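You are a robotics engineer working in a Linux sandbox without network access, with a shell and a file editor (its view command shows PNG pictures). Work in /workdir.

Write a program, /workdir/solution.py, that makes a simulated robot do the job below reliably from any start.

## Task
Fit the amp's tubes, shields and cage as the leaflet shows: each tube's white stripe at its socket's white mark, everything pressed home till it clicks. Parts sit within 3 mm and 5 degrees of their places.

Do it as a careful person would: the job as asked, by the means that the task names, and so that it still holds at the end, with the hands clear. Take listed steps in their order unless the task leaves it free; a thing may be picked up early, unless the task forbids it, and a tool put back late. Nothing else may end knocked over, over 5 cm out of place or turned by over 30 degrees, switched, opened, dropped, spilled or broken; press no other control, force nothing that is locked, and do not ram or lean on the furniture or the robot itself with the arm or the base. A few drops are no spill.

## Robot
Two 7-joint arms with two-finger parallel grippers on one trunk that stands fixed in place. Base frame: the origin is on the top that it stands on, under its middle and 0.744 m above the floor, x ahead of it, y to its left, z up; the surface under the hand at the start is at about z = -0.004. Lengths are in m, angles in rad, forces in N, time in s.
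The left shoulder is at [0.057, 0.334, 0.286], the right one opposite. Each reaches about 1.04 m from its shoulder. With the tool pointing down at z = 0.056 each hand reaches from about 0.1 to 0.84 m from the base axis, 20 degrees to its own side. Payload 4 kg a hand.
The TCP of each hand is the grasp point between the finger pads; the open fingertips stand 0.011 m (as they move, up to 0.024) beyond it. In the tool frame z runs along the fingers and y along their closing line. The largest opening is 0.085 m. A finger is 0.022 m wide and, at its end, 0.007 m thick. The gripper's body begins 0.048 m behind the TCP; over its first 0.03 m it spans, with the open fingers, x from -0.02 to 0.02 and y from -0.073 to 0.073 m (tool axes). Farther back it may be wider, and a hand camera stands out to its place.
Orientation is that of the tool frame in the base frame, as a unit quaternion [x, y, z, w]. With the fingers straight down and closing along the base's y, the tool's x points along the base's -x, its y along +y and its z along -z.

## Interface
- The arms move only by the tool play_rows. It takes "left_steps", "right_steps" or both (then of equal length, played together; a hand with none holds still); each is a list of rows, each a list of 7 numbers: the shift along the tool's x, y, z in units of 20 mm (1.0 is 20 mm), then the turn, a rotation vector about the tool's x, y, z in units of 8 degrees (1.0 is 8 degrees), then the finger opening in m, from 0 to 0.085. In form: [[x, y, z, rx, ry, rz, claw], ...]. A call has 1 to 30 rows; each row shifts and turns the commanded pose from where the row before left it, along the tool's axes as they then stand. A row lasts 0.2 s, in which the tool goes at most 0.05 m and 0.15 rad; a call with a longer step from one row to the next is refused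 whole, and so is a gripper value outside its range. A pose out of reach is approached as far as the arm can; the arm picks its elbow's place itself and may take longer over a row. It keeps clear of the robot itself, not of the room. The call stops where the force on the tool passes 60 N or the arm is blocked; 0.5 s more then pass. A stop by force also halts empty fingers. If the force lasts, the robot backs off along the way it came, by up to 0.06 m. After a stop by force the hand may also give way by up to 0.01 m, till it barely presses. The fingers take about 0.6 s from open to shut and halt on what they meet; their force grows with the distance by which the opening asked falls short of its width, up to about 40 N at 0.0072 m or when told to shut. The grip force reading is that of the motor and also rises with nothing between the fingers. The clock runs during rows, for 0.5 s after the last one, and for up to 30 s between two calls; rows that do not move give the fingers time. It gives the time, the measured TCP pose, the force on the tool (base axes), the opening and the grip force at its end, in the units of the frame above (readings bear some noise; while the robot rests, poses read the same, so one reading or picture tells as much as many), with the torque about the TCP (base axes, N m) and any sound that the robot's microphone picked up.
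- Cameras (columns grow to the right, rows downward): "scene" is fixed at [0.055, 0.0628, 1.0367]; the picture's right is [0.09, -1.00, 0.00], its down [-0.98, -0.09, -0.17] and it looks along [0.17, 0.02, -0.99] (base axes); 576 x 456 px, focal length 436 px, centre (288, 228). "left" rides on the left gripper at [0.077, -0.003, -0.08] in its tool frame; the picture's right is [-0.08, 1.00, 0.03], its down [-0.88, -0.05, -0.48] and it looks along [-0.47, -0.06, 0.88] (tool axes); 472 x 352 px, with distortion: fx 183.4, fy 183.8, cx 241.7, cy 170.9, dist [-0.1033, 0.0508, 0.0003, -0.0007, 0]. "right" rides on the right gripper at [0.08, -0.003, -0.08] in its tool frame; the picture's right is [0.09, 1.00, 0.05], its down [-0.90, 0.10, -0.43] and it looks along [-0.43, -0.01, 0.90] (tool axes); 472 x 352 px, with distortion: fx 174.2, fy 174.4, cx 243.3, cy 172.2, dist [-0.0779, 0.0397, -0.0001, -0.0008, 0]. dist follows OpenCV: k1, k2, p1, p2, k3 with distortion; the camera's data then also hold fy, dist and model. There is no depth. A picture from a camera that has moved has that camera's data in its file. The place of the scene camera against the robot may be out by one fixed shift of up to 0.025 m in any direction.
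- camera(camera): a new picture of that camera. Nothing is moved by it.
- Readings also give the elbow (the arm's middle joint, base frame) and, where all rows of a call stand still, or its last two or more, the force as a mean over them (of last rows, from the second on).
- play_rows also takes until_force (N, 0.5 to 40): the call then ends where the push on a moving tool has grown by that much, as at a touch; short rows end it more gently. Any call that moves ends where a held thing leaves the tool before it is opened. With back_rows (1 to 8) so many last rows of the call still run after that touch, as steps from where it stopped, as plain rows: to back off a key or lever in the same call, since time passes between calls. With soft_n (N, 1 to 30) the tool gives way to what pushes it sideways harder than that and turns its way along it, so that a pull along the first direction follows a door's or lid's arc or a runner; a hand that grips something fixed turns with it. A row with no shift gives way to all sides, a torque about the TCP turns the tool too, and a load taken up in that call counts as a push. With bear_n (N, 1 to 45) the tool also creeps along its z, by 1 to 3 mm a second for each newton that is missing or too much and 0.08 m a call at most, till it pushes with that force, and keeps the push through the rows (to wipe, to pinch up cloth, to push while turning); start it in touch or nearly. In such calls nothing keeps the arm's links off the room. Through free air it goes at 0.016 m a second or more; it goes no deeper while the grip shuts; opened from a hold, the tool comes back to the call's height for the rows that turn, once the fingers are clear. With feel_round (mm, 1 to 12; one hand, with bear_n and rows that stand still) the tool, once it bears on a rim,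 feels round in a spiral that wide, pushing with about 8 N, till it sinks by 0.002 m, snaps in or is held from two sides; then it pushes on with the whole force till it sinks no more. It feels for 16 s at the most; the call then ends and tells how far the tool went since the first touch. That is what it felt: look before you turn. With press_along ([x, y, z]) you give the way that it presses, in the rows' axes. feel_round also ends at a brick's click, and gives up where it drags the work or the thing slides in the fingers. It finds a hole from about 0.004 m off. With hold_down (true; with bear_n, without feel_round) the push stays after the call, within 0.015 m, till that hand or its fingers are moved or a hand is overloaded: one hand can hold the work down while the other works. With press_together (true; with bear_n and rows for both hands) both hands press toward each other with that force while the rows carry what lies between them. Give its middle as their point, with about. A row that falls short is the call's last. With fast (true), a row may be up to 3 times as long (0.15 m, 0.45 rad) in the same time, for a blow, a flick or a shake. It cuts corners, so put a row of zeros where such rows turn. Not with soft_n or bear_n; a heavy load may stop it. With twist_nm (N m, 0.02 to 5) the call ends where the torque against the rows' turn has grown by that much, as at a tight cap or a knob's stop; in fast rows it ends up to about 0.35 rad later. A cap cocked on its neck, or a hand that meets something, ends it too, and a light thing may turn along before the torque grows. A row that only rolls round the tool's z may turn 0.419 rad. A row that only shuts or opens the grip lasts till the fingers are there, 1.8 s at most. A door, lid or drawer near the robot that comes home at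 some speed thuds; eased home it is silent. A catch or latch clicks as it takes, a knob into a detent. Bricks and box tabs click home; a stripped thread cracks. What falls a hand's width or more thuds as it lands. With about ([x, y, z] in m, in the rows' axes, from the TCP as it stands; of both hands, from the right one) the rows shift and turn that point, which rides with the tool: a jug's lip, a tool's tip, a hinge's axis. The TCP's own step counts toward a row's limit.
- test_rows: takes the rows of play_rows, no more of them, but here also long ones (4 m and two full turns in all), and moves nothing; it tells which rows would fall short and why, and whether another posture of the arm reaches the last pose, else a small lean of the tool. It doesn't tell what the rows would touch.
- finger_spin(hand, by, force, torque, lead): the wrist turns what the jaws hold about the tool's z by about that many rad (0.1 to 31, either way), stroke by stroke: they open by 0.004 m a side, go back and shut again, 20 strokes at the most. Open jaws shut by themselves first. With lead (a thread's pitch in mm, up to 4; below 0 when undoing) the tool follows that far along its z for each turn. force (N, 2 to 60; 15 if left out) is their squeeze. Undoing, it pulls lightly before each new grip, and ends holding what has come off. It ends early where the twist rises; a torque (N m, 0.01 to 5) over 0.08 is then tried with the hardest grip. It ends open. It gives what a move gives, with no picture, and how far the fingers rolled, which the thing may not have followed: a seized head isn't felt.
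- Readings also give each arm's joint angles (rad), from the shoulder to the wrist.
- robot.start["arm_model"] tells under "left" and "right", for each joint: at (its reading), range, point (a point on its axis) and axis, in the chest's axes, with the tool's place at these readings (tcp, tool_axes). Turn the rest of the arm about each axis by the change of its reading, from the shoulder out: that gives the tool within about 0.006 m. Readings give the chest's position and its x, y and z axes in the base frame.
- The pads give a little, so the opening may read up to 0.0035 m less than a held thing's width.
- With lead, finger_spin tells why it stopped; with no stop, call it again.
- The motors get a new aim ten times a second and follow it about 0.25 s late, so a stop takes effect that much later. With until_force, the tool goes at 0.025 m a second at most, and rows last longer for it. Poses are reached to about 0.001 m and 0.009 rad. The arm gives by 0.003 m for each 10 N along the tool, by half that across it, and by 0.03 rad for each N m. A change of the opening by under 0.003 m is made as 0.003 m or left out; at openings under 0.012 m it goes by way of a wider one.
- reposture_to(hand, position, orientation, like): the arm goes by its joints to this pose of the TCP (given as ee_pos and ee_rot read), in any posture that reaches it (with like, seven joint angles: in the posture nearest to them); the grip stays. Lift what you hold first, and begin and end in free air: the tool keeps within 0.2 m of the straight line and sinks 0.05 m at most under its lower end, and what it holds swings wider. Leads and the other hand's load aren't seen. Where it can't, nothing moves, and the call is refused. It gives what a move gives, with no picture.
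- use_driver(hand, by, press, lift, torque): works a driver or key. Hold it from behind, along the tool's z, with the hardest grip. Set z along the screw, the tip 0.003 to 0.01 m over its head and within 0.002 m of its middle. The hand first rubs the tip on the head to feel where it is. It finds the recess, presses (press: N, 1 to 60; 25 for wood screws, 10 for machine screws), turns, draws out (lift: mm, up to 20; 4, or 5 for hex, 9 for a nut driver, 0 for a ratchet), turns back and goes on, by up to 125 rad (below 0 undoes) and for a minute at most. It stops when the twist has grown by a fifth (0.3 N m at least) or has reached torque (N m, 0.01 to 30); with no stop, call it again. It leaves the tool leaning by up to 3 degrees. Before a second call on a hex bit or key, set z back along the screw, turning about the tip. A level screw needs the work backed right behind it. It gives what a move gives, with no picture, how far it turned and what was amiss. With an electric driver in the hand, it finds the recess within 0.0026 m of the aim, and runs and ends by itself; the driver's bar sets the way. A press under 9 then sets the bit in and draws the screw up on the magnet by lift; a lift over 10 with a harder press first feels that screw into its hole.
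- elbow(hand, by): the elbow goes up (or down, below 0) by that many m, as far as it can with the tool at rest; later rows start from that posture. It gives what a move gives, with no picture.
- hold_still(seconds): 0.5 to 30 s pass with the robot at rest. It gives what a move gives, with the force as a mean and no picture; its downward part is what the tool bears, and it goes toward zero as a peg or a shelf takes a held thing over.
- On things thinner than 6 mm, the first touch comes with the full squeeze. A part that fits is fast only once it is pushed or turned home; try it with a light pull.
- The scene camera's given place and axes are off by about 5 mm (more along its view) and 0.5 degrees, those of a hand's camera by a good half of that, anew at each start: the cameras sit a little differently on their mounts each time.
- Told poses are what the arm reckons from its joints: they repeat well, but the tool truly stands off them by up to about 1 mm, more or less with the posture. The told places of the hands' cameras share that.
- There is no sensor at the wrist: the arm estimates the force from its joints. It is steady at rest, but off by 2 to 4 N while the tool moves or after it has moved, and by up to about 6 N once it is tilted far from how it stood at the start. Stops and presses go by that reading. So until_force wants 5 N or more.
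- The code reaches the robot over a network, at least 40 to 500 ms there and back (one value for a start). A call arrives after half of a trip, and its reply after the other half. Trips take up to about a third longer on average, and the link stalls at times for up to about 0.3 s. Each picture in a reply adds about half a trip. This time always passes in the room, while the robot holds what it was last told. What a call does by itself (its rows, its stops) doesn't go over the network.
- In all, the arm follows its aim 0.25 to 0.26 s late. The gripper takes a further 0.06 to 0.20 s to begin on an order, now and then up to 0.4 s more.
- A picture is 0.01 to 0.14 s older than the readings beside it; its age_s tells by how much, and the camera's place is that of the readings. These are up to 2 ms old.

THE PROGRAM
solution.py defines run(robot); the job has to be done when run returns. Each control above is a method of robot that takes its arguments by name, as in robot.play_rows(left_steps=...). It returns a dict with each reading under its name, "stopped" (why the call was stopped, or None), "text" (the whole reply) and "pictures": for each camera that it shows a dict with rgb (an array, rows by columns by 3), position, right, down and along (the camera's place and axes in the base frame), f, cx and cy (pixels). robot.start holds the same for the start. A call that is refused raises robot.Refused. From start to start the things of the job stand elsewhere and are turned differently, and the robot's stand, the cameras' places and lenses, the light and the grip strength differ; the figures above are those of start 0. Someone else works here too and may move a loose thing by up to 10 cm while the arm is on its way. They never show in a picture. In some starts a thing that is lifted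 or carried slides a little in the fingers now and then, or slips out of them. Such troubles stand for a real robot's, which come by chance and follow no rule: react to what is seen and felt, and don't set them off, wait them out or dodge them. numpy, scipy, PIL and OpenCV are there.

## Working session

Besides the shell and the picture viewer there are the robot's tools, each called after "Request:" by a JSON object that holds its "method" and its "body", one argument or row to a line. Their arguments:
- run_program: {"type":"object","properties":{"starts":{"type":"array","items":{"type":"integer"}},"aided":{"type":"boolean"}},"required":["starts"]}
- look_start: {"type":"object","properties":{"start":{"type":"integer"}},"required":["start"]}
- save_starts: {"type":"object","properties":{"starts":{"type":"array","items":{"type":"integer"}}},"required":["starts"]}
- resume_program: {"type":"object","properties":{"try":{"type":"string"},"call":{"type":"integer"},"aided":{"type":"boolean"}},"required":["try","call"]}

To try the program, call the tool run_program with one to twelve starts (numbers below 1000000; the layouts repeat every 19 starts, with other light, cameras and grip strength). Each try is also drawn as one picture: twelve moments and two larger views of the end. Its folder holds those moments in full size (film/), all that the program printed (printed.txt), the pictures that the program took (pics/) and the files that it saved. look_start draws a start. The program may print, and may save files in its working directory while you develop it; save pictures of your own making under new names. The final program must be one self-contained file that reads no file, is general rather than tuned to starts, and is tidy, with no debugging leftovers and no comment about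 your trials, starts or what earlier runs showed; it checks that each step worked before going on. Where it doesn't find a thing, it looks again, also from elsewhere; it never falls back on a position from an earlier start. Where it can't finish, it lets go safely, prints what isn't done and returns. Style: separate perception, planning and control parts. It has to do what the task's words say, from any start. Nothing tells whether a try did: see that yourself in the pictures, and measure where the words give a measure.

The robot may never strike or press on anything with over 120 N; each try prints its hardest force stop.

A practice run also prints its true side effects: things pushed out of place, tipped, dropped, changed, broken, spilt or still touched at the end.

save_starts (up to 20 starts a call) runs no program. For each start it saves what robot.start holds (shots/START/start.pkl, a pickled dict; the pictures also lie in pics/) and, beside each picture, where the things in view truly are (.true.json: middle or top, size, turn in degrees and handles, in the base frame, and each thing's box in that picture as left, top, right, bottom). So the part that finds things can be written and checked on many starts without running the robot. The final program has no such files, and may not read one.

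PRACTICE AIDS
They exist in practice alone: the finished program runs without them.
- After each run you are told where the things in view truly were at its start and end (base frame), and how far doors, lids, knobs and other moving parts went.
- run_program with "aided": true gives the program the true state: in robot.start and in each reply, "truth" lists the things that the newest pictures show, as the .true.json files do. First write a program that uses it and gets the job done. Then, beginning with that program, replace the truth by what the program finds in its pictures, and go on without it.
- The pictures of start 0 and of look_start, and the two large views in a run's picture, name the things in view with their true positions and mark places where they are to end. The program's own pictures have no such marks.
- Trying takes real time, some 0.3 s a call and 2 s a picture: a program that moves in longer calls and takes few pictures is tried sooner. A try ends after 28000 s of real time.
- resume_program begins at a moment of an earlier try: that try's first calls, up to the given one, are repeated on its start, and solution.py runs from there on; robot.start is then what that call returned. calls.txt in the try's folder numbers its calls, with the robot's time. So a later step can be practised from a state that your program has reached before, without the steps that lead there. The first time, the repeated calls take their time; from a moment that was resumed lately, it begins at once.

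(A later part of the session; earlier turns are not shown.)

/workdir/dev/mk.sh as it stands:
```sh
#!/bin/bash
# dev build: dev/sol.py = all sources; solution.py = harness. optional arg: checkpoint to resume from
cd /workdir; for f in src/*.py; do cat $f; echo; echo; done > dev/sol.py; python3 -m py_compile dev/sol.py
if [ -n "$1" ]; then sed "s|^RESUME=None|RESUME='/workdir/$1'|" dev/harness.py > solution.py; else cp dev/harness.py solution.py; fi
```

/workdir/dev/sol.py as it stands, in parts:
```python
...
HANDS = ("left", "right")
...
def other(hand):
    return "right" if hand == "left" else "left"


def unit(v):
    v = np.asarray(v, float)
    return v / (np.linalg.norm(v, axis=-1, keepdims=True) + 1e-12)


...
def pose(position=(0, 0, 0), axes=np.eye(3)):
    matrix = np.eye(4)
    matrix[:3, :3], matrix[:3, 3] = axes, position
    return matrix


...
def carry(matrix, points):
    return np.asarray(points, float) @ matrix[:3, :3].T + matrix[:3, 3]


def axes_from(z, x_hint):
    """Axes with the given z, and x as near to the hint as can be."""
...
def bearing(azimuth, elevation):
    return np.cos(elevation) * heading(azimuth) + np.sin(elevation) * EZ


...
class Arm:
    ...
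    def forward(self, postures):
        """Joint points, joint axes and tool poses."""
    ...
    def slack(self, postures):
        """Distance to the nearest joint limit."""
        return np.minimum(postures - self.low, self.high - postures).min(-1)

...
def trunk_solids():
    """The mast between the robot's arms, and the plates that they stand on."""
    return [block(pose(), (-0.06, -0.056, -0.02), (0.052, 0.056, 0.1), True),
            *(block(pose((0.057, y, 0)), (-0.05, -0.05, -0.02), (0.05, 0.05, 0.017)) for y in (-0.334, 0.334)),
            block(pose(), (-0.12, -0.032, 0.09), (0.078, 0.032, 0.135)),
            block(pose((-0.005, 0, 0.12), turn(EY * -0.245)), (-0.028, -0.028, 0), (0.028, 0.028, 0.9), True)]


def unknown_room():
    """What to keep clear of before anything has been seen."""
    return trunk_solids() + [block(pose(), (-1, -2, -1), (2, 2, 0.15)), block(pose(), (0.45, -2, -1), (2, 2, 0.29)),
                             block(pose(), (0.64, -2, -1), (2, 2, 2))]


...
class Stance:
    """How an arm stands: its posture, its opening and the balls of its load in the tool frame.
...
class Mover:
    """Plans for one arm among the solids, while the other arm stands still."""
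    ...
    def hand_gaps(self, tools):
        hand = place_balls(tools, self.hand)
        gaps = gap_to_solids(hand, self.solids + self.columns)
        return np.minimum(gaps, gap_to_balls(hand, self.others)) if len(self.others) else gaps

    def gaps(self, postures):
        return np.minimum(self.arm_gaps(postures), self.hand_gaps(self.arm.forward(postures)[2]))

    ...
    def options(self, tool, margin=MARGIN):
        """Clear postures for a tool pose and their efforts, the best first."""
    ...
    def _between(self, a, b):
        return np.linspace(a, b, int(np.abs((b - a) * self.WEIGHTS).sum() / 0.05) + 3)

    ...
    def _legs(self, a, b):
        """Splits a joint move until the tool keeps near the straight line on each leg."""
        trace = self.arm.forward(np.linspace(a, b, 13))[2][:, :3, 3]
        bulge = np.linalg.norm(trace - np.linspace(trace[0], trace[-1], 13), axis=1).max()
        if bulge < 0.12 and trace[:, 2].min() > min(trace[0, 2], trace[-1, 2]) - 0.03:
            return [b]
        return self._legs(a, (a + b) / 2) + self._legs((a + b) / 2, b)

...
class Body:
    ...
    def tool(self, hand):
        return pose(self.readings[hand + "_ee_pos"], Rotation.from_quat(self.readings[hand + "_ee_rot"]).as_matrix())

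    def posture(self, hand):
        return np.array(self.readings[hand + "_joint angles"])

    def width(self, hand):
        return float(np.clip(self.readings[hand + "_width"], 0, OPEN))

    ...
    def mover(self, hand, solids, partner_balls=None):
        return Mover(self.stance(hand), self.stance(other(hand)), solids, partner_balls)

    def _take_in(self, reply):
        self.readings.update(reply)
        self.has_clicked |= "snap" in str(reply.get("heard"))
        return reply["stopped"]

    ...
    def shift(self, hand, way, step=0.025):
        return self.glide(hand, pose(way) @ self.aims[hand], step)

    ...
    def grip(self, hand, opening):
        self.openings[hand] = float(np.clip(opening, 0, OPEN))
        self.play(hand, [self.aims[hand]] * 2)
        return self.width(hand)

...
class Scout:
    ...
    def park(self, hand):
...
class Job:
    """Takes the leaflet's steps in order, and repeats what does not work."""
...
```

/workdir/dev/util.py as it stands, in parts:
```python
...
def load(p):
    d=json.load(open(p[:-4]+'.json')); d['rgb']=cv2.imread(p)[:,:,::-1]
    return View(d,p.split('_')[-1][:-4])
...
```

Request:
{"method": "run_program", "body": {
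  "starts": [59],
  "aided": true
}}

```text
start 59: the program ran to its end; ended at 49 s after 22 calls; force stops 0; side effects: none; picture: runs/027_start59/film.png
truly, at the start (base frame, m): preamp tube middle [0.211, 0.35, 0.006], turned -90.0 degrees; preamp tube middle [0.47, 0.286, 0.036], turned -147.0 degrees; power tube middle [0.413, 0.295, 0.045], turned 178.0 degrees; rectifier tube middle [0.528, 0.277, 0.049], turned -3.0 degrees; tube shield middle [0.105, -0.12, 0.01], turned 60.0 degrees; tube shield middle [0.112, -0.212, 0.01], turned 39.0 degrees; tube cage middle [0.376, -0.155, 0.017], turned 19.0 degrees; amp chassis middle [0.39, 0.076, 0.054], turned -96.0 degrees; tube holder middle [0.442, 0.29, 0.002], turned -99.0 degrees; leaflet middle [0.64, 0.05, 0.117], turned -96.0 degrees; gold volume knob middle [0.483, 0.461, 0.0], turned -51.0 degrees; black tone knob middle [0.541, 0.433, 0.0], turned -52.0 degrees; black tone knob middle [0.35, 0.499, 0.0], turned -72.0 degrees; soapbar pickup middle [0.412, 0.534, 0.006], turned 3.0 degrees; gold volume knob middle [0.258, 0.489, 0.0], turned -89.0 degrees; soapbar pickup middle [0.513, 0.56, 0.006], turned -34.0 degrees
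truly, at the end (base frame, m): preamp tube middle [0.211, 0.35, 0.006], turned -90.0 degrees; preamp tube middle [0.47, 0.286, 0.036], turned -147.0 degrees; power tube middle [0.413, 0.295, 0.045], turned 178.0 degrees; rectifier tube middle [0.528, 0.277, 0.049], turned -3.0 degrees; tube shield middle [0.105, -0.12, 0.01], turned 60.0 degrees; tube shield middle [0.112, -0.212, 0.01], turned 39.0 degrees; tube cage middle [0.376, -0.155, 0.017], turned 19.0 degrees; amp chassis middle [0.39, 0.076, 0.054], turned -96.0 degrees; tube holder middle [0.442, 0.29, 0.002], turned -99.0 degrees; leaflet middle [0.64, 0.05, 0.117], turned -96.0 degrees
[ 1.768 -0.637  1.211  1.681  0.595  1.689  2.588]
   test: every row is in reach ['stopped', 'text', 'every row is in reach', 'truth', 'pictures']
0.2 [0.06 0.06 0.06 0.06 0.06 0.06] dt 3.6 dq [-0.02  0.01 -0.01  0.   -0.   -0.    0.01] None
   test: every row is in reach 
0.4 [0.06 0.06 0.06 0.06 0.06 0.06] dt 3.7 dq [-0.01 -0.   -0.01  0.    0.   -0.   -0.  ] None
   test: every row is in reach 
0.5 [0.06 0.06 0.06 0.06 0.06 0.06] dt 2.6 dq [-0.03  0.   -0.03 -0.    0.   -0.01 -0.01] None
   test: every row is in reach 
0.6 [0.06 0.06 0.06 0.06 0.06 0.06] dt 2.5 dq [-0.02 -0.   -0.03 -0.    0.   -0.01 -0.01] None
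   test: every row is in reach 
0.7 [0.06  0.06  0.06  0.054 0.048 0.045] dt 2.6 dq [-0.02 -0.   -0.02 -0.    0.   -0.01 -0.01] None
   test: every row is in reach 
0.8 [0.045 0.045 0.043 0.039 0.038 0.041] dt 2.5 dq [-0.01  0.   -0.01 -0.    0.   -0.01 -0.  ] None
   test: every row is in reach 
0.9 [0.041 0.045 0.05  0.042 0.035 0.034] dt 2.6 dq [-0.01  0.   -0.01 -0.    0.   -0.01 -0.  ] None
   test: every row is in reach 
1 [0.033 0.037 0.044 0.055 0.06  0.06 ] dt 2.5 dq [-0.  0.  0.  0. -0.  0.  0.] None
   test: every row is in reach 
g [0.06 0.06 0.06 0.06 0.06 0.06] dt 14.0 dq [ 0.34 -0.02  0.36  0.01  3.16 -3.51  3.14] None
```

```bash
cd /workdir && dev/mk.sh; cat > dev/extra_x.py <<'E'
def work(j):
    b=j.body; R=b.robot; D=[]; S=sol.unknown_room(); T0=time.time()
    def go(h,q):
        q=np.array(q); t=b.arms[h].forward(q)[2][0]; rec=dict(h=h,a=b.posture(h),b=q,o=b.posture(sol.other(h)),w=(b.width(h),b.width(sol.other(h))))
        try:
            r=R.reposture_to(hand=h,position=t[:3,3].tolist(),orientation=sol.Rotation.from_matrix(t[:3,:3]).as_quat().tolist(),like=q.tolist()); b._take_in(r); b.aims[h]=b.tool(h)
            rec.update(q=b.posture(h),res='stop' if r['stopped'] else 'flip' if np.abs(b.posture(h)-q).max()>.6 else 'ok')
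        except R.Refused as e: rec['res']='refused'
        D.append(rec); return rec['res']
    for h in sol.HANDS: j.scout.park(h)
    rng=np.random.default_rng(int(np.asarray(R.start['pictures']['scene']['rgb']).astype(int).sum()))
    home={'left':np.array([-0.3,0.037,-0.082,1.651,0.,1.452,0]),'right':np.array([0.3,0.037,0.082,1.651,0.,1.452,0])}
    while len(D)<260 and time.time()-T0<600:
        h=sol.HANDS[rng.integers(2)]; side=1 if h=='left' else -1; m=b.mover(h,S); a=b.posture(h)
        for _ in range(60):
            if rng.random()<.45: q=a+rng.normal(0,rng.choice([.1,.25]),7)
            else:
                p=rng.uniform([.1,-.15,.25],[.36,.2,.48])*[1,side,1]
                t=sol.pose(p,sol.axes_from(sol.bearing(-side*rng.uniform(.8,2.8),-rng.uniform(-.1,1.5)),rng.normal(size=3)))
                Q=m.options(t)[0]
                if not len(Q): continue
                q=Q[0]
            if m.arm.slack(q)>.08 and q[3]>.45 and m.gaps(m._between(a,q)[1:]).min()>.018 and len(m._legs(a,q))==1: break
        else: continue
        r=go(h,q)
        if r in('flip','stop'):
            for q in (a,home[h],a):
                if go(h,q)=='ok': break
                go(sol.other(h),home[sol.other(h)])
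            else: break
    pickle.dump(D,open('swings.pkl','wb'))
    from collections import Counter; print(Counter(d['res'] for d in D))
sol.Job.work=work
E
sed -i -e '/^#EXTRA/r dev/extra_x.py' solution.py
```

```text
(no output)
```

Request:
{"method": "run_program", "body": {
  "starts": [59,1,2,3,4,5],
  "aided": true
}}

```text
start 59: the program ran to its end; ended at 921 s after 262 calls; force stops 0; side effects: none; picture: runs/028_start59/film.png
truly, at the start (base frame, m): preamp tube middle [0.211, 0.35, 0.006], turned -90.0 degrees; preamp tube middle [0.47, 0.286, 0.036], turned -147.0 degrees; power tube middle [0.413, 0.295, 0.045], turned 178.0 degrees; rectifier tube middle [0.528, 0.277, 0.049], turned -3.0 degrees; tube shield middle [0.105, -0.12, 0.01], turned 60.0 degrees; tube shield middle [0.112, -0.212, 0.01], turned 39.0 degrees; tube cage middle [0.376, -0.155, 0.017], turned 19.0 degrees; amp chassis middle [0.39, 0.076, 0.054], turned -96.0 degrees; tube holder middle [0.442, 0.29, 0.002], turned -99.0 degrees; leaflet middle [0.64, 0.05, 0.117], turned -96.0 degrees; gold volume knob middle [0.483, 0.461, 0.0], turned -51.0 degrees; black tone knob middle [0.541, 0.433, 0.0], turned -52.0 degrees; black tone knob middle [0.35, 0.499, 0.0], turned -72.0 degrees; soapbar pickup middle [0.412, 0.534, 0.006], turned 3.0 degrees; gold volume knob middle [0.258, 0.489, 0.0], turned -89.0 degrees; soapbar pickup middle [0.513, 0.56, 0.006], turned -34.0 degrees
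truly, at the end (base frame, m): preamp tube middle [0.211, 0.35, 0.006], turned -90.0 degrees; preamp tube middle [0.47, 0.286, 0.036], turned -147.0 degrees; power tube middle [0.413, 0.295, 0.045], turned 178.0 degrees; rectifier tube middle [0.528, 0.277, 0.049], turned -3.0 degrees; tube shield middle [0.105, -0.12, 0.01], turned 60.0 degrees; tube shield middle [0.112, -0.212, 0.01], turned 39.0 degrees; tube cage middle [0.376, -0.155, 0.017], turned 19.0 degrees; amp chassis middle [0.39, 0.076, 0.054], turned -96.0 degrees; tube holder middle [0.442, 0.29, 0.002], turned -99.0 degrees; leaflet middle [0.64, 0.05, 0.117], turned -96.0 degrees; gold volume knob middle [0.483, 0.461, 0.0], turned -51.0 degrees; black tone knob middle [0.35, 0.499, 0.0], turned -72.0 degrees; gold volume knob middle [0.258, 0.489, 0.0], turned -89.0 degrees; black tone knob middle [0.541, 0.433, 0.0], turned -52.0 degrees
Counter({'ok': 254, 'refused': 3, 'flip': 3})

start 1: the program ran to its end; ended at 820 s after 262 calls; force stops 0; side effects: none; picture: runs/028_start1/film.png
truly, at the start (base frame, m): preamp tube middle [0.22, 0.229, 0.011], turned -82.0 degrees; preamp tube middle [0.535, 0.165, 0.011], turned -16.0 degrees; power tube middle [0.457, 0.225, 0.012], turned 55.0 degrees; rectifier tube middle [0.364, 0.195, 0.013], turned 87.0 degrees; tube shield middle [0.168, -0.172, 0.015], turned -83.0 degrees; tube shield middle [0.191, -0.298, 0.015], turned 30.0 degrees; tube cage middle [0.337, -0.325, 0.024], turned 167.0 degrees; leaflet middle [0.569, -0.163, 0.119], turned -97.0 degrees; tube holder middle [0.398, 0.124, 0.008], turned -87.0 degrees; amp chassis middle [0.362, -0.094, 0.063], turned -96.0 degrees; black tone knob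 middle [0.495, 0.239, 0.004], turned -52.0 degrees; gold volume knob middle [0.364, 0.25, 0.004], turned -125.0 degrees; black tone knob middle [0.34, 0.293, 0.004], turned -105.0 degrees; soapbar pickup middle [0.491, 0.354, 0.01], turned -50.0 degrees; soapbar pickup middle [0.407, 0.394, 0.01], turned -2.0 degrees; gold volume knob middle [0.231, 0.316, 0.004], turned -74.0 degrees
truly, at the end (base frame, m): preamp tube middle [0.535, 0.165, 0.011], turned -16.0 degrees; power tube middle [0.457, 0.225, 0.012], turned 55.0 degrees; rectifier tube middle [0.364, 0.195, 0.013], turned 87.0 degrees; tube shield middle [0.168, -0.172, 0.015], turned -83.0 degrees; tube shield middle [0.191, -0.298, 0.015], turned 30.0 degrees; tube cage middle [0.337, -0.325, 0.024], turned 167.0 degrees
Counter({'ok': 252, 'flip': 5, 'refused': 3})

start 2: the program ran to its end; ended at 950 s after 262 calls; force stops 0; side effects: none; picture: runs/028_start2/film.png
truly, at the start (base frame, m): preamp tube middle [0.215, 0.351, 0.006], turned -90.0 degrees; preamp tube middle [0.47, 0.286, 0.036], turned -147.0 degrees; power tube middle [0.413, 0.295, 0.045], turned 178.0 degrees; rectifier tube middle [0.528, 0.277, 0.049], turned -3.0 degrees; tube shield middle [0.105, -0.12, 0.01], turned 60.0 degrees; tube shield middle [0.112, -0.212, 0.01], turned 39.0 degrees; tube cage middle [0.376, -0.155, 0.017], turned 19.0 degrees; amp chassis middle [0.39, 0.076, 0.054], turned -96.0 degrees; tube holder middle [0.442, 0.29, 0.002], turned -99.0 degrees; gold volume knob middle [0.483, 0.461, 0.0], turned -51.0 degrees; black tone knob middle [0.541, 0.433, 0.0], turned -52.0 degrees; black tone knob middle [0.35, 0.499, 0.0], turned -72.0 degrees; soapbar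 pickup middle [0.412, 0.534, 0.006], turned 3.0 degrees; leaflet middle [0.64, 0.05, 0.117], turned -96.0 degrees; gold volume knob middle [0.258, 0.489, 0.0], turned -89.0 degrees; soapbar pickup middle [0.513, 0.56, 0.006], turned -34.0 degrees
truly, at the end (base frame, m): preamp tube middle [0.215, 0.351, 0.006], turned -90.0 degrees; preamp tube middle [0.47, 0.286, 0.036], turned -147.0 degrees; power tube middle [0.413, 0.295, 0.045], turned 178.0 degrees; rectifier tube middle [0.528, 0.277, 0.049], turned -3.0 degrees; tube shield middle [0.105, -0.12, 0.01], turned 60.0 degrees; tube shield middle [0.112, -0.212, 0.01], turned 39.0 degrees; tube cage middle [0.376, -0.155, 0.017], turned 19.0 degrees; amp chassis middle [0.39, 0.076, 0.054], turned -96.0 degrees
Counter({'ok': 258, 'flip': 2})

start 3: the program ran to its end; ended at 1026 s after 263 calls; force stops 0; side effects: none; picture: runs/028_start3/film.png
truly, at the start (base frame, m): preamp tube middle [0.177, 0.126, 0.01], turned -80.0 degrees; preamp tube middle [0.413, 0.249, 0.01], turned -82.0 degrees; power tube middle [0.376, 0.278, 0.012], turned -38.0 degrees; rectifier tube middle [0.324, 0.177, 0.058], turned -28.0 degrees; tube shield middle [0.144, -0.128, 0.015], turned 147.0 degrees; tube shield middle [0.215, -0.327, 0.015], turned -125.0 degrees; tube cage middle [0.402, -0.381, 0.023], turned 18.0 degrees; tube holder middle [0.356, 0.176, 0.007], turned -92.0 degrees; amp chassis middle [0.379, -0.069, 0.064], turned -101.0 degrees; leaflet middle [0.611, -0.088, 0.121], turned -98.0 degrees; gold volume knob middle [0.398, 0.331, 0.003], turned -87.0 degrees; black tone knob middle [0.513, 0.337, 0.003], turned -105.0 degrees; gold volume knob middle [0.276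, 0.285, 0.003], turned -40.0 degrees; black tone knob middle [0.341, 0.364, 0.003], turned -143.0 degrees; soapbar pickup middle [0.413, 0.407, 0.009], turned -1.0 degrees; soapbar pickup middle [0.504, 0.429, 0.009], turned -10.0 degrees
truly, at the end (base frame, m): preamp tube middle [0.177, 0.126, 0.01], turned -80.0 degrees; preamp tube middle [0.413, 0.249, 0.01], turned -82.0 degrees; power tube middle [0.376, 0.278, 0.012], turned -38.0 degrees; rectifier tube middle [0.324, 0.177, 0.058], turned -28.0 degrees; tube shield middle [0.144, -0.128, 0.015], turned 147.0 degrees; tube shield middle [0.215, -0.327, 0.015], turned -125.0 degrees; tube cage middle [0.402, -0.381, 0.023], turned 18.0 degrees
Counter({'ok': 259, 'refused': 1})

start 4: the program ran to its end; ended at 1006 s after 263 calls; force stops 0; side effects: none; picture: runs/028_start4/film.png
truly, at the start (base frame, m): preamp tube middle [0.222, 0.274, 0.012], turned -112.0 degrees; preamp tube middle [0.534, 0.214, 0.012], turned 101.0 degrees; power tube middle [0.425, 0.164, 0.013], turned 68.0 degrees; rectifier tube middle [0.289, 0.221, 0.056], turned -160.0 degrees; tube shield middle [0.104, -0.105, 0.016], turned -74.0 degrees; tube shield middle [0.112, -0.221, 0.016], turned 95.0 degrees; tube cage middle [0.336, -0.278, 0.024], turned 51.0 degrees; leaflet middle [0.554, -0.071, 0.129], turned -95.0 degrees; amp chassis middle [0.348, -0.033, 0.061], turned -95.0 degrees; tube holder middle [0.319, 0.219, 0.008], turned -94.0 degrees; gold volume knob middle [0.402, 0.286, 0.005], turned -63.0 degrees; black tone knob middle [0.347, 0.364, 0.005], turned -92.0 degrees; black tone knob middle [0.476, 0.333, 0.005], turned -123.0 degrees
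truly, at the end (base frame, m): preamp tube middle [0.222, 0.274, 0.012], turned -112.0 degrees; preamp tube middle [0.534, 0.214, 0.012], turned 101.0 degrees; power tube middle [0.425, 0.164, 0.013], turned 68.0 degrees; rectifier tube middle [0.289, 0.221, 0.056], turned -160.0 degrees; tube shield middle [0.104, -0.105, 0.016], turned -74.0 degrees; tube shield middle [0.112, -0.221, 0.016], turned 95.0 degrees; tube cage middle [0.336, -0.278, 0.024], turned 51.0 degrees; amp chassis middle [0.348, -0.033, 0.061], turned -95.0 degrees; leaflet middle [0.554, -0.071, 0.129], turned -95.0 degrees; tube holder middle [0.319, 0.219, 0.008], turned -94.0 degrees; gold volume knob middle [0.402, 0.286, 0.005], turned -63.0 degrees; black tone knob middle [0.347, 0.364, 0.005], turned -92.0 degrees; gold volume knob middle [0.296, 0.393, 0.005], turned -104.0 degrees
Counter({'ok': 257, 'flip': 2, 'refused': 1})

start 5: the program ran to its end; ended at 999 s after 262 calls; force stops 0; side effects: none; picture: runs/028_start5/film.png
truly, at the start (base frame, m): preamp tube middle [0.166, 0.316, 0.008], turned -167.0 degrees; preamp tube middle [0.425, 0.369, 0.008], turned 91.0 degrees; power tube middle [0.395, 0.288, 0.048], turned 27.0 degrees; rectifier tube middle [0.314, 0.249, 0.009], turned -103.0 degrees; tube shield middle [0.183, -0.004, 0.012], turned -162.0 degrees; tube shield middle [0.257, -0.221, 0.012], turned -85.0 degrees; tube cage middle [0.409, -0.272, 0.02], turned -64.0 degrees; amp chassis middle [0.36, 0.007, 0.057], turned -92.0 degrees; leaflet middle [0.594, 0.017, 0.123], turned -94.0 degrees; tube holder middle [0.365, 0.293, 0.004], turned -100.0 degrees; black tone knob middle [0.408, 0.412, 0.001], turned -106.0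 degrees; gold volume knob middle [0.344, 0.41, 0.001], turned -86.0 degrees; soapbar pickup middle [0.483, 0.473, 0.007], turned -31.0 degrees; black tone knob middle [0.301, 0.379, 0.001], turned -72.0 degrees; soapbar pickup middle [0.354, 0.518, 0.007], turned 8.0 degrees
truly, at the end (base frame, m): preamp tube middle [0.166, 0.316, 0.008], turned -167.0 degrees; preamp tube middle [0.425, 0.369, 0.008], turned 91.0 degrees; power tube middle [0.395, 0.288, 0.048], turned 27.0 degrees; rectifier tube middle [0.314, 0.249, 0.009], turned -103.0 degrees; tube shield middle [0.183, -0.004, 0.012], turned -162.0 degrees; tube shield middle [0.257, -0.221, 0.012], turned -85.0 degrees; tube cage middle [0.409, -0.272, 0.02], turned -64.0 degrees; amp chassis middle [0.36, 0.007, 0.057], turned -92.0 degrees
Counter({'ok': 259, 'flip': 1})
```

```bash
cd /workdir && cat > dev/t_flip.py <<'E'
exec(open('/workdir/dev/util.py').read())
job=pickle.load(open('/workdir/runs/025_start59/n/ck_1201.pkl','rb')); B=job.body
D=[d for f in glob.glob('/workdir/runs/0*/swings.pkl') for d in pickle.load(open(f,'rb'))]
qr=np.array([-0.1458,0.8624,-2.0164,2.2638,0.9266,1.3266,2.0284]); p=np.array([1.768,-0.637,1.211,1.681,0.595,1.689,2.588])
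a=np.array([-0.0763,1.017,-0.2653,2.4307,-1.6256,1.5356,-1.3252]); g=np.array([-0.0456,1.4351,-0.1872,2.4474,-1.545,1.5281,-1.0586])
L=lambda s:p+s*(a-p)
for x,y,r in [(a,g,'flip'),(L(0),a,'refused'),(L(.5),a,'refused'),(L(.75),a,'refused'),(L(.875),a,'flip'),(L(.75),L(.875),'ok'),(L(.5),L(.75),'ok'),(L(.9),a,'ok'),(L(.8),L(.9),'ok'),(L(.7),L(.8),'ok')]: D.append(dict(h='left',a=x,b=y,o=qr,res=r,w=(.085,.036),man=1))
def chain(h,Q):
    P,_,T=B.arms[h].forward(Q); return np.stack([P[:,1],P[:,3],P[:,5],T[:,:3,3]],1),T
def seg(C,i,n=9): s=np.linspace(0,1,n)[None,:,None]; return C[:,i,None]*(1-s)+C[:,i+1,None]*s
def dist(X,Y): return np.linalg.norm(X[:,:,None]-Y[:,None],axis=-1).min((1,2))
if __name__=='__main__':
  for d in D:
    if d['res']!='ok' or 'man' in d:
        h=d['h']; Q=np.linspace(d['a'],d['b'],25); C,T=chain(h,Q); O,_=chain(other(h),d['o'])
        mast=carry(trunk_solids()[-1].frame,np.outer(np.linspace(-.45,.45,30),EZ))[None]
        f=lambda v:f'{v[0]*1000:3.0f}/{v.min()*1000:3.0f}/{v[-1]*1000:3.0f}'
        st=Stance(B.arms[h],B.cameras[h],d['a'],d['w'][0]); so=Stance(B.arms[other(h)],B.cameras[other(h)],d['o'],d['w'][1]); m=Mover(st,so,trunk_solids())
        tr=T[:,:3,3]
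        print(d['res'][:4].ljust(4),h[0],'move %.1f'%np.abs(d['a']-d['b']).max(),'hh',f(dist(seg(C,2),seg(O,2))),'tcp',f(np.linalg.norm(C[:,3]-O[:,3],axis=-1)),'hf',f(dist(seg(C,2),seg(O,1))),'fh',f(dist(seg(C,1),seg(O,2))),'mast',f(np.minimum(dist(seg(C,2),mast),dist(seg(C,1),mast))),'gap',f(m.gaps(Q)),'sink %.0f'%(1000*(min(tr[0,2],tr[-1,2])-tr[:,2].min())),'j6 %.1f %.1f'%(d['a'][5],d['b'][5]),(d['q']-d['b']).round(1) if 'q' in d else '')
E
python3 dev/t_flip.py
```

```text
flip r move 0.5 hh  98/ 98/351 tcp 226/226/604 hf 143/110/351 fh 388/388/498 mast 429/429/619 gap  21/ 21/ 60 sink 0 j6 1.4 1.2 [-0.  -0.3  0.7 -0.  -0.7  0.4  0.2]
flip r move 0.1 hh 405/405/442 tcp 405/405/442 hf 551/551/602 fh 605/605/668 mast 520/520/555 gap  60/ 60/ 60 sink 0 j6 0.9 0.9 [-1.  -0.7  0.8 -0.  -1.8  0.6  1.3]
flip r move 1.9 hh 442/405/405 tcp 442/405/405 hf 603/551/551 fh 660/580/605 mast 468/468/520 gap  60/ 60/ 60 sink 119 j6 1.5 0.9 [-1.1 -0.6  0.6 -0.  -1.8  0.5  1.4]
flip l move 0.5 hh 374/277/278 tcp 481/407/407 hf 374/277/278 fh 441/426/450 mast 300/162/162 gap  60/ 60/ 60 sink 0 j6 1.1 1.1 [ 0.6  0.3 -0.3 -0.   0.8  0.3 -0.6]
refu l move 0.2 hh 228/228/229 tcp 296/284/284 hf 143/143/162 fh 321/321/336 mast 126/123/123 gap  30/ 30/ 48 sink 0 j6 1.3 1.4 
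refu l move 0.2 hh 191/191/224 tcp 294/294/309 hf 227/227/253 fh 215/215/249 mast 126/ 93/ 93 gap  52/ 18/ 18 sink 0 j6 1.3 1.4 
refu l move 0.3 hh 470/470/625 tcp 629/629/671 hf 369/369/516 fh 336/336/424 mast 173/153/153 gap  60/ 60/ 60 sink 0 j6 1.2 1.5 
flip l move 0.5 hh 518/328/328 tcp 617/455/455 hf 373/233/233 fh 428/316/316 mast 205/123/123 gap  18/ 18/ 30 sink 0 j6 1.3 1.1 [ 0.  -0.3  0.6 -0.  -0.6  0.4  0.2]
flip l move 0.4 hh 193/193/395 tcp 193/193/395 hf 382/382/541 fh 484/484/665 mast 300/300/512 gap  60/ 60/ 60 sink 0 j6 1.2 1.5 [-0.4 -0.6  0.7 -0.  -0.7  0.2  0.8]
refu r move 0.6 hh 437/437/533 tcp 657/657/673 hf 488/488/624 fh 437/437/533 mast 221/221/324 gap  47/ 38/ 38 sink 0 j6 1.4 1.8 
refu l move 0.4 hh 786/645/645 tcp 1000/945/945 hf 972/849/849 fh 684/600/600 mast 336/233/233 gap  60/ 60/ 60 sink 0 j6 1.4 1.0 
refu l move 0.3 hh 771/771/964 tcp 771/771/964 hf 979/979/1204 fh 814/814/887 mast 460/460/628 gap  53/ 53/ 60 sink 0 j6 1.8 1.4 
refu l move 0.6 hh 771/771/1048 tcp 771/771/1048 hf 979/979/1295 fh 814/814/869 mast 460/460/556 gap  53/ 53/ 55 sink 0 j6 1.8 1.5 
flip r move 0.6 hh 461/453/694 tcp 461/453/694 hf 695/695/960 fh 657/657/869 mast 354/354/765 gap  60/ 60/ 60 sink 0 j6 0.8 0.5 [-0.1 -0.6  0.8 -0.  -1.3  0.6  0.9]
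flip r move 0.4 hh 522/522/537 tcp 548/539/540 hf 620/600/600 fh 540/540/591 mast 342/299/299 gap  60/ 60/ 60 sink 0 j6 1.8 1.5 [-0.5 -0.5  0.4 -0.  -0.4  0.5  0.7]
flip l move 0.5 hh 152/152/348 tcp 482/461/476 hf 152/152/348 fh 243/243/483 mast 414/414/472 gap  30/ 30/ 60 sink 0 j6 0.6 0.9 [-1.1  0.2  0.4  0.  -1.5  0.6  0.5]
flip r move 0.8 hh 320/320/661 tcp 503/503/833 hf 190/190/690 fh 378/378/661 mast 305/210/307 gap  60/ 60/ 60 sink 0 j6 0.4 0.4 [ 1.   1.4 -1.6 -0.   2.  -2.2  0.1]
flip r move 0.5 hh 392/392/571 tcp 526/526/583 hf 392/392/603 fh 621/621/733 mast 407/407/598 gap  60/ 60/ 60 sink 0 j6 1.1 1.2 [-0.4  0.4  0.7  0.  -0.9  0.5  0.6]
flip l move 0.5 hh 316/316/555 tcp 316/316/555 hf 550/548/674 fh 534/534/771 mast 160/157/270 gap  60/ 60/ 60 sink 0 j6 1.6 1.6 [ 0.9  0.5 -1.  -0.   1.1 -0.5 -1.4]
refu r move 0.6 hh 401/352/373 tcp 401/355/393 hf 517/417/418 fh 441/441/658 mast 358/358/426 gap  60/ 53/ 53 sink 0 j6 1.5 1.9 
flip l move 0.5 hh 305/305/593 tcp 313/313/684 hf 412/392/593 fh 389/389/667 mast 331/331/661 gap  60/ 60/ 60 sink 0 j6 0.6 0.5 [ 0.3 -1.   1.7  0.   0.3 -1.6 -1.2]
flip l move 0.4 hh 149/115/115 tcp 153/115/115 hf 312/312/383 fh 409/408/413 mast 347/267/267 gap  60/ 60/ 60 sink 0 j6 1.5 1.5 
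refu l move 3.9 hh 544/ 93/149 tcp 547/105/153 hf 580/277/312 fh 600/368/409 mast 588/182/347 gap  60/ 36/ 60 sink 0 j6 1.7 1.5 
refu l move 2.0 hh 241/ 93/149 tcp 245/105/153 hf 333/277/312 fh 369/368/409 mast 225/182/347 gap  60/ 33/ 60 sink 0 j6 1.6 1.5 
refu l move 1.0 hh 124/ 93/149 tcp 132/104/153 hf 291/277/312 fh 383/383/409 mast 199/199/347 gap  40/ 33/ 60 sink 0 j6 1.6 1.5 
flip l move 0.5 hh  93/ 93/149 tcp 105/105/153 hf 277/277/312 fh 395/395/409 mast 262/262/347 gap  36/ 33/ 60 sink 0 j6 1.6 1.5 
ok   l move 0.5 hh 124/ 93/ 93 tcp 132/104/105 hf 291/276/277 fh 383/383/395 mast 199/199/262 gap  40/ 36/ 36 sink 0 j6 1.6 1.6 
ok   l move 1.0 hh 241/124/124 tcp 245/132/132 hf 333/291/291 fh 369/368/383 mast 225/182/199 gap  60/ 40/ 40 sink 1 j6 1.6 1.6 
ok   l move 0.4 hh  98/ 98/149 tcp 108/108/153 hf 279/279/312 fh 398/398/409 mast 279/279/347 gap  34/ 34/ 60 sink 0 j6 1.6 1.5 
ok   l move 0.4 hh 104/ 93/ 98 tcp 115/104/108 hf 281/276/279 fh 388/388/398 mast 220/220/279 gap  41/ 33/ 34 sink 0 j6 1.6 1.6 
ok   l move 0.4 hh 148/104/104 tcp 154/115/115 hf 304/281/281 fh 378/378/388 mast 186/186/220 gap  44/ 38/ 41 sink 0 j6 1.6 1.6 
```

```bash
cd /workdir && cat > /tmp/a.py <<'E'
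__name__='x'; exec(open('/workdir/dev/t_flip.py').read())
for i,d in enumerate(D):
    if d['res']!='ok':
        h=d['h']; C,T=chain(h,np.array([d['a'],d['b'],d.get('q',d['b'])]))
        print(i,d['res'][:4].ljust(4),h[0],d['a'].round(1),d['b'].round(1),'elb',C[0,1].round(2),C[1,1].round(2),C[2,1].round(2) if 'q' in d else '','wr',C[0,2].round(2),C[1,2].round(2),'tcp',C[0,3].round(2),C[1,3].round(2))
ok=[d for d in D if d['res']=='ok' and 'q' in d]
dev=np.array([np.abs(d['q']-d['b']).max() for d in ok]); print(np.histogram(dev,[0,.02,.05,.1,.15,.2,.3,.4,.6]))
E=np.array([chain(d['h'],d['b'])[0][0,1]*[1,1 if d['h']=='left' else -1,1] for d in ok]); print(np.percentile(E,[0,1,5,50,95,100],axis=0))
E
python3 /tmp/a.py | sed 's/  */ /g; s/\[ /[/g; s/0\././g'
```

```text
22 flip r [-.6 1.1 -1.5 1.5 -.4 1.4 1.4] [-.6 1.1 -2. 1.1 -.7 1.2 1.7] elb [.35 -.56 .5 ] [.35 -.56 .49] [.27 -.51 .6 ] wr [.54 -.31 .5 ] [.56 -.41 .66] tcp [.34 -.08 .46] [.43 -.18 .82]
87 flip r [-1.3 1.1 -2.8 1.7 .7 .9 -.8] [-1.4 1.2 -2.8 1.6 .5 .9 -.8] elb [.13 -.7 .48] [.11 -.72 .44] [-.1 -.47 .65] wr [.18 -.52 .73] [.18 -.58 .71] tcp [.31 -.24 .76] [.31 -.31 .76]
88 flip r [-2.4 .5 -2. 1.6 -1.2 1.5 .5] [-1.3 1.1 -2.8 1.7 .7 .9 -.8] elb [-.1 -.47 .65] [.13 -.7 .48] [-.12 -.45 .65] wr [.18 -.58 .71] [.18 -.52 .73] tcp [.31 -.31 .76] [.31 -.24 .76]
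126 flip l [-.6 -.2 -.6 1.3 -.1 1.1 -1.7] [-.4 -.7 -.7 1.3 .1 1.1 -1.6] elb [-.03 .28 .69] [-.2 .22 .6 ] [-.1 .36 .67] wr [.25 .25 .84] [-. .09 .81] tcp [.5 .25 .67] [.3 .1 .77]
166 refu l [1.2 .4 -1.1 1. .4 1.3 .4] [1.1 .4 -1.3 1. .5 1.4 .5] elb [.13 .18 .67] [.14 .18 .67] wr [-.05 -.06 .78] [-.03 -.04 .79] tcp [-.14 -.2 .52] [-.13 -.18 .53]
170 refu l [1.2 .4 -1.2 1. .4 1.3 .4] [1.1 .4 -1.4 1. .3 1.4 .4] elb [.13 .18 .67] [.14 .19 .67] wr [-.04 -.06 .78] [-.04 -.03 .81] tcp [-.14 -.2 .52] [-.18 -.14 .56]
254 refu l [1.4 1. -1.1 1.2 -1.1 1.2 .5] [1.4 1.2 -.9 1.4 -1.2 1.5 .4] elb [.14 -.01 .52] [.13 -.06 .43] wr [-.08 -.23 .49] [-.11 -.21 .29] tcp [-.37 -.14 .57] [-.34 -.07 .44]
256 flip l [1.2 1.2 -1.3 1.2 -.9 1.3 .6] [1.1 1.1 -1.7 1.2 -.7 1.1 .6] elb [.2 -.04 .43] [.24 .01 .49] [.19 .07 .59] wr [-.02 -.26 .39] [.02 -.2 .59] tcp [-.27 -.15 .52] [-.25 -.09 .71]
420 flip l [-1.2 .8 -2.4 1.9 . 1.2 -.6] [-1.3 1.1 -2.4 1.5 .1 1.5 -.7] elb [.16 .63 .57] [.13 .7 .47] [. .55 .64] wr [.26 .34 .65] [.31 .58 .69] tcp [.19 .13 .44] [.31 .3 .56]
628 refu r [-.4 .7 -2. 2.2 -.6 1.4 -2. ] [-.8 .9 -1.8 2.4 -1. 1.8 -2.6] elb [.29 -.44 .62] [.28 -.57 .56] wr [.19 -.16 .53] [.27 -.27 .44] tcp [-.1 -.23 .43] [-.01 -.31 .57]
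823 refu l [.2 -.8 -.6 .7 1.6 1.4 -2.9] [-.1 -1.1 -.4 1.1 1.9 1. -2.8] elb [-.23 .41 .58] [-.31 .3 .48] wr [-.32 .31 .87] [-.31 .19 .77] tcp [-.17 .53 1.04] [-.38 .38 1.01]
859 refu l [.8 -.7 -.1 .5 .2 1.8 -2.4] [.9 -1.1 .3 .7 .3 1.4 -2.2] elb [-.14 .53 .6 ] [-.16 .62 .49] wr [-.2 .56 .91] [-.2 .75 .78] tcp [.06 .39 .9 ] [.07 .65 .89]
860 refu l [.8 -.7 -.1 .5 .2 1.8 -2.4] [.4 -1.4 .4 .6 .1 1.5 -2.8] elb [-.14 .53 .6 ] [-.31 .5 .37] wr [-.2 .56 .91] [-.5 .64 .59] tcp [.06 .39 .9 ] [-.27 .66 .79]
863 flip r [-1.3 1.1 -1.8 2.2 -.3 .8 -1.5] [-1.4 1.5 -2.1 1.6 -. .5 -1.1] elb [.13 -.7 .47] [.12 -.75 .31] [.09 -.66 .54] wr [.32 -.45 .46] [.39 -.67 .46] tcp [.26 -.15 .39] [.58 -.45 .58]
941 flip r [-.5 1.1 -2.4 1.8 -.3 1.8 -.8] [-.7 1.2 -2.5 1.8 -.3 1.5 -1.1] elb [.37 -.52 .49] [.35 -.58 .45] [.15 -.59 .6 ] wr [.31 -.27 .66] [.34 -.34 .65] tcp [.06 -.31 .49] [.05 -.25 .57]
985 flip l [.9 -.2 .2 1.2 -. .6 .5] [.9 -.7 .2 1.1 -.1 .9 .5] elb [.02 .39 .7 ] [-.09 .55 .61] [-.12 .31 .67] wr [.22 .22 .87] [.01 .48 .9 ] tcp [.45 .01 .86] [.19 .25 1. ]
1206 flip r [.4 -.7 -.3 2.2 -2.6 .4 -1.8] [.5 -1.5 -.2 1.9 -2.6 .4 -1.5] elb [-.18 -.43 .62] [-.3 -.54 .32] [.07 -.37 .7 ] wr [.07 -.24 .62] [-.22 -.42 .6 ] tcp [.24 -.01 .72] [-.26 -.3 .88]
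1260 flip r [.8 -.8 .3 1.3 -.6 1.1 .7] [1. -1.3 .5 1.3 -.2 1.2 .7] elb [-.14 -.55 .59] [-.16 -.66 .42] [-.21 -.5 .56] wr [.02 -.5 .86] [-.05 -.73 .7 ] tcp [.14 -.23 .92] [.14 -.51 .82]
1332 flip l [.3 -1.1 -. 2.3 -.7 1.6 -.7] [.7 -1.6 .1 1.9 -.8 1.6 -1. ] elb [-.28 .46 .49] [-.25 .62 .29] [.1 .7 .48] wr [-.01 .35 .61] [-.16 .56 .59] tcp [.01 .14 .38] [-.17 .26 .52]
1370 refu r [-1.5 -.1 -.8 2. -.4 1.5 2.5] [-1.8 .5 -1. 2.2 -.7 1.9 2.6] elb [.05 -.3 .71] [.01 -.53 .65] wr [.28 -.48 .6 ] [.21 -.61 .42] tcp [.29 -.34 .32] [.22 -.3 .46]
1503 flip l [-.6 .8 -2.2 2.2 1.3 .6 -.2] [-1.1 1. -2.2 1.7 1.1 .5 -.6] elb [.3 .51 .58] [.2 .66 .5 ] [.07 .35 .71] wr [.22 .2 .56] [.36 .45 .66] tcp [.27 -.06 .4 ] [.58 .22 .68]
1560 flip l [-.1 1. -.3 2.4 -1.6 1.5 -1.3] [-. 1.4 -.2 2.4 -1.5 1.5 -1.1] elb [.42 .36 .51] [.48 .35 .34] wr [.32 .3 .22] [.27 .3 .12] tcp [.31 -.01 .27] [.26 -. .17]
1561 refu l [1.8 -.6 1.2 1.7 .6 1.7 2.6] [-.1 1. -.3 2.4 -1.6 1.5 -1.3] elb [.12 .57 .63] [.42 .36 .51] wr [.38 .4 .67] [.32 .3 .22] tcp [.38 .4 .36] [.31 -.01 .27]
1562 refu l [.8 .2 .5 2.1 -.5 1.6 .6] [-.1 1. -.3 2.4 -1.6 1.5 -1.3] elb [.12 .27 .7 ] [.42 .36 .51] wr [.35 .19 .51] [.32 .3 .22] tcp [.14 .13 .29] [.31 -.01 .27]
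1563 refu l [.4 .6 .1 2.2 -1.1 1.6 -.3] [-.1 1. -.3 2.4 -1.6 1.5 -1.3] elb [.28 .25 .63] [.42 .36 .51] wr [.38 .23 .33] [.32 .3 .22] tcp [.16 .01 .27] [.31 -.01 .27]
1564 flip l [.2 .8 -.1 2.3 -1.3 1.6 -.8] [-.1 1. -.3 2.4 -1.6 1.5 -1.3] elb [.36 .29 .58] [.42 .36 .51] wr [.36 .26 .26] [.32 .3 .22] tcp [.23 -.02 .28] [.31 -.01 .27]
(array([679, 538, 247, 45, 9, 10, 6, 5]), array([. , .02, .05, .1 , .15, .2 , .3 , .4 , .6 ]))
[[-.323 -.0655 .4087]
 [-.2631 -.0103 .4503]
 [-.1865 .1819 .5008]
 [.0896 .3568 .6705]
 [.3246 .6097 .7062]
 [.4585 .7285 .7066]]
```

```bash
cd /workdir && cat > /tmp/a.py <<'E'
import re,glob,pickle,numpy as np
R=[]
for f in sorted(glob.glob('/workdir/runs/02[3-5]*/log.txt')):
    for l in open(f):
        if ' refused ' in l:
            h=re.search(r'hand=(\w+)',l)[1]; a,b=[np.array(x.split(),float) for x in re.findall(r'\[([^\]]*)\]',l)[:2]]; R.append((h,a,b))
pickle.dump(R,open('/workdir/dev/refs.pkl','wb'))
E
python3 /tmp/a.py; dev/mk.sh; cat > dev/extra_x.py <<'E'
def work(j):
    b=j.body; R=b.robot; D=[]; S=sol.unknown_room(); T0=time.time()
    def go(h,q,tag=''):
        q=np.array(q); t=b.arms[h].forward(q)[2][0]; rec=dict(h=h,a=b.posture(h),b=q,o=b.posture(sol.other(h)),w=(b.width(h),b.width(sol.other(h))),tag=tag)
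        try:
            r=R.reposture_to(hand=h,position=t[:3,3].tolist(),orientation=sol.Rotation.from_matrix(t[:3,:3]).as_quat().tolist(),like=q.tolist()); b._take_in(r); b.aims[h]=b.tool(h)
            rec.update(q=b.posture(h),res='stop' if r['stopped'] else 'flip' if np.abs(b.posture(h)-q).max()>.6 else 'ok')
        except R.Refused as e: rec['res']='refused'
        D.append(rec); return rec['res']
    for h in sol.HANDS: j.scout.park(h)
    rng=np.random.default_rng(int(np.asarray(R.start['pictures']['scene']['rgb']).astype(int).sum()))
    home={'left':np.array([-0.3,0.037,-0.082,1.651,0.,1.452,0]),'right':np.array([0.3,0.037,0.082,1.651,0.,1.452,0])}
    for h in sol.HANDS: go(h,home[h])
    refs=pickle.load(open('/workdir/dev/refs.pkl','rb')); n=0
    for i in rng.permutation(len(refs)):
        h,a,g=refs[i]; m=b.mover(h,S)
        if min(m.gaps(m._between(x,y)).min() for x,y in((home[h],a),(a,g),(g,home[h])))>0:
            go(h,a); go(h,g,'control'); go(h,home[h]); n+=1
            if n==14: break
    def draw(h,near):
        side=1 if h=='left' else -1; m=b.mover(h,S); a=b.posture(h); o=b.tool(sol.other(h))[:3,3]
        for _ in range(300):
            p=o+sol.unit(rng.normal(size=3))*rng.uniform(.07,.22) if near else rng.uniform([.18,-.03,.28],[.3,.16,.36])*[1,side,1]
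            t=sol.pose(p,sol.axes_from(sol.bearing(-side*rng.uniform(1,2.4),-rng.uniform(-.2,1.3)),rng.normal(size=3) if rng.random()<.3 else b.tool(h)[:3,0]))
            if m.hand_gaps(t[None])[0]<.018: continue
            Q=m.options(t)[0]
            if len(Q) and m.gaps(m._between(a,Q[0])[1:]).min()>.016 and len(m._legs(a,Q[0]))==1: return Q[0]
        return home[h]
    while time.time()-T0<800:
        h=sol.HANDS[rng.integers(2)]; o=sol.other(h)
        b.grip(h,.085); b.grip(o,.03)
        go(o,draw(o,False))
        for k in range(12):
            if go(h,draw(h,True),'near') in('flip','stop'): break
        r=[go(x,home[x]) for x in (h,o)]
        if r!=['ok','ok']:
            for x in (h,o):
                if go(x,home[x])!='ok': b.shift(x,sol.EZ*.1); go(x,(home[x]+b.posture(x))/2); go(x,home[x])
    pickle.dump(D,open('swings.pkl','wb'))
    from collections import Counter; print(Counter((d['tag'],d['res']) for d in D))
sol.Job.work=work
E
sed -i -e '/^#EXTRA/r dev/extra_x.py' solution.py
```

```text
(no output)
```

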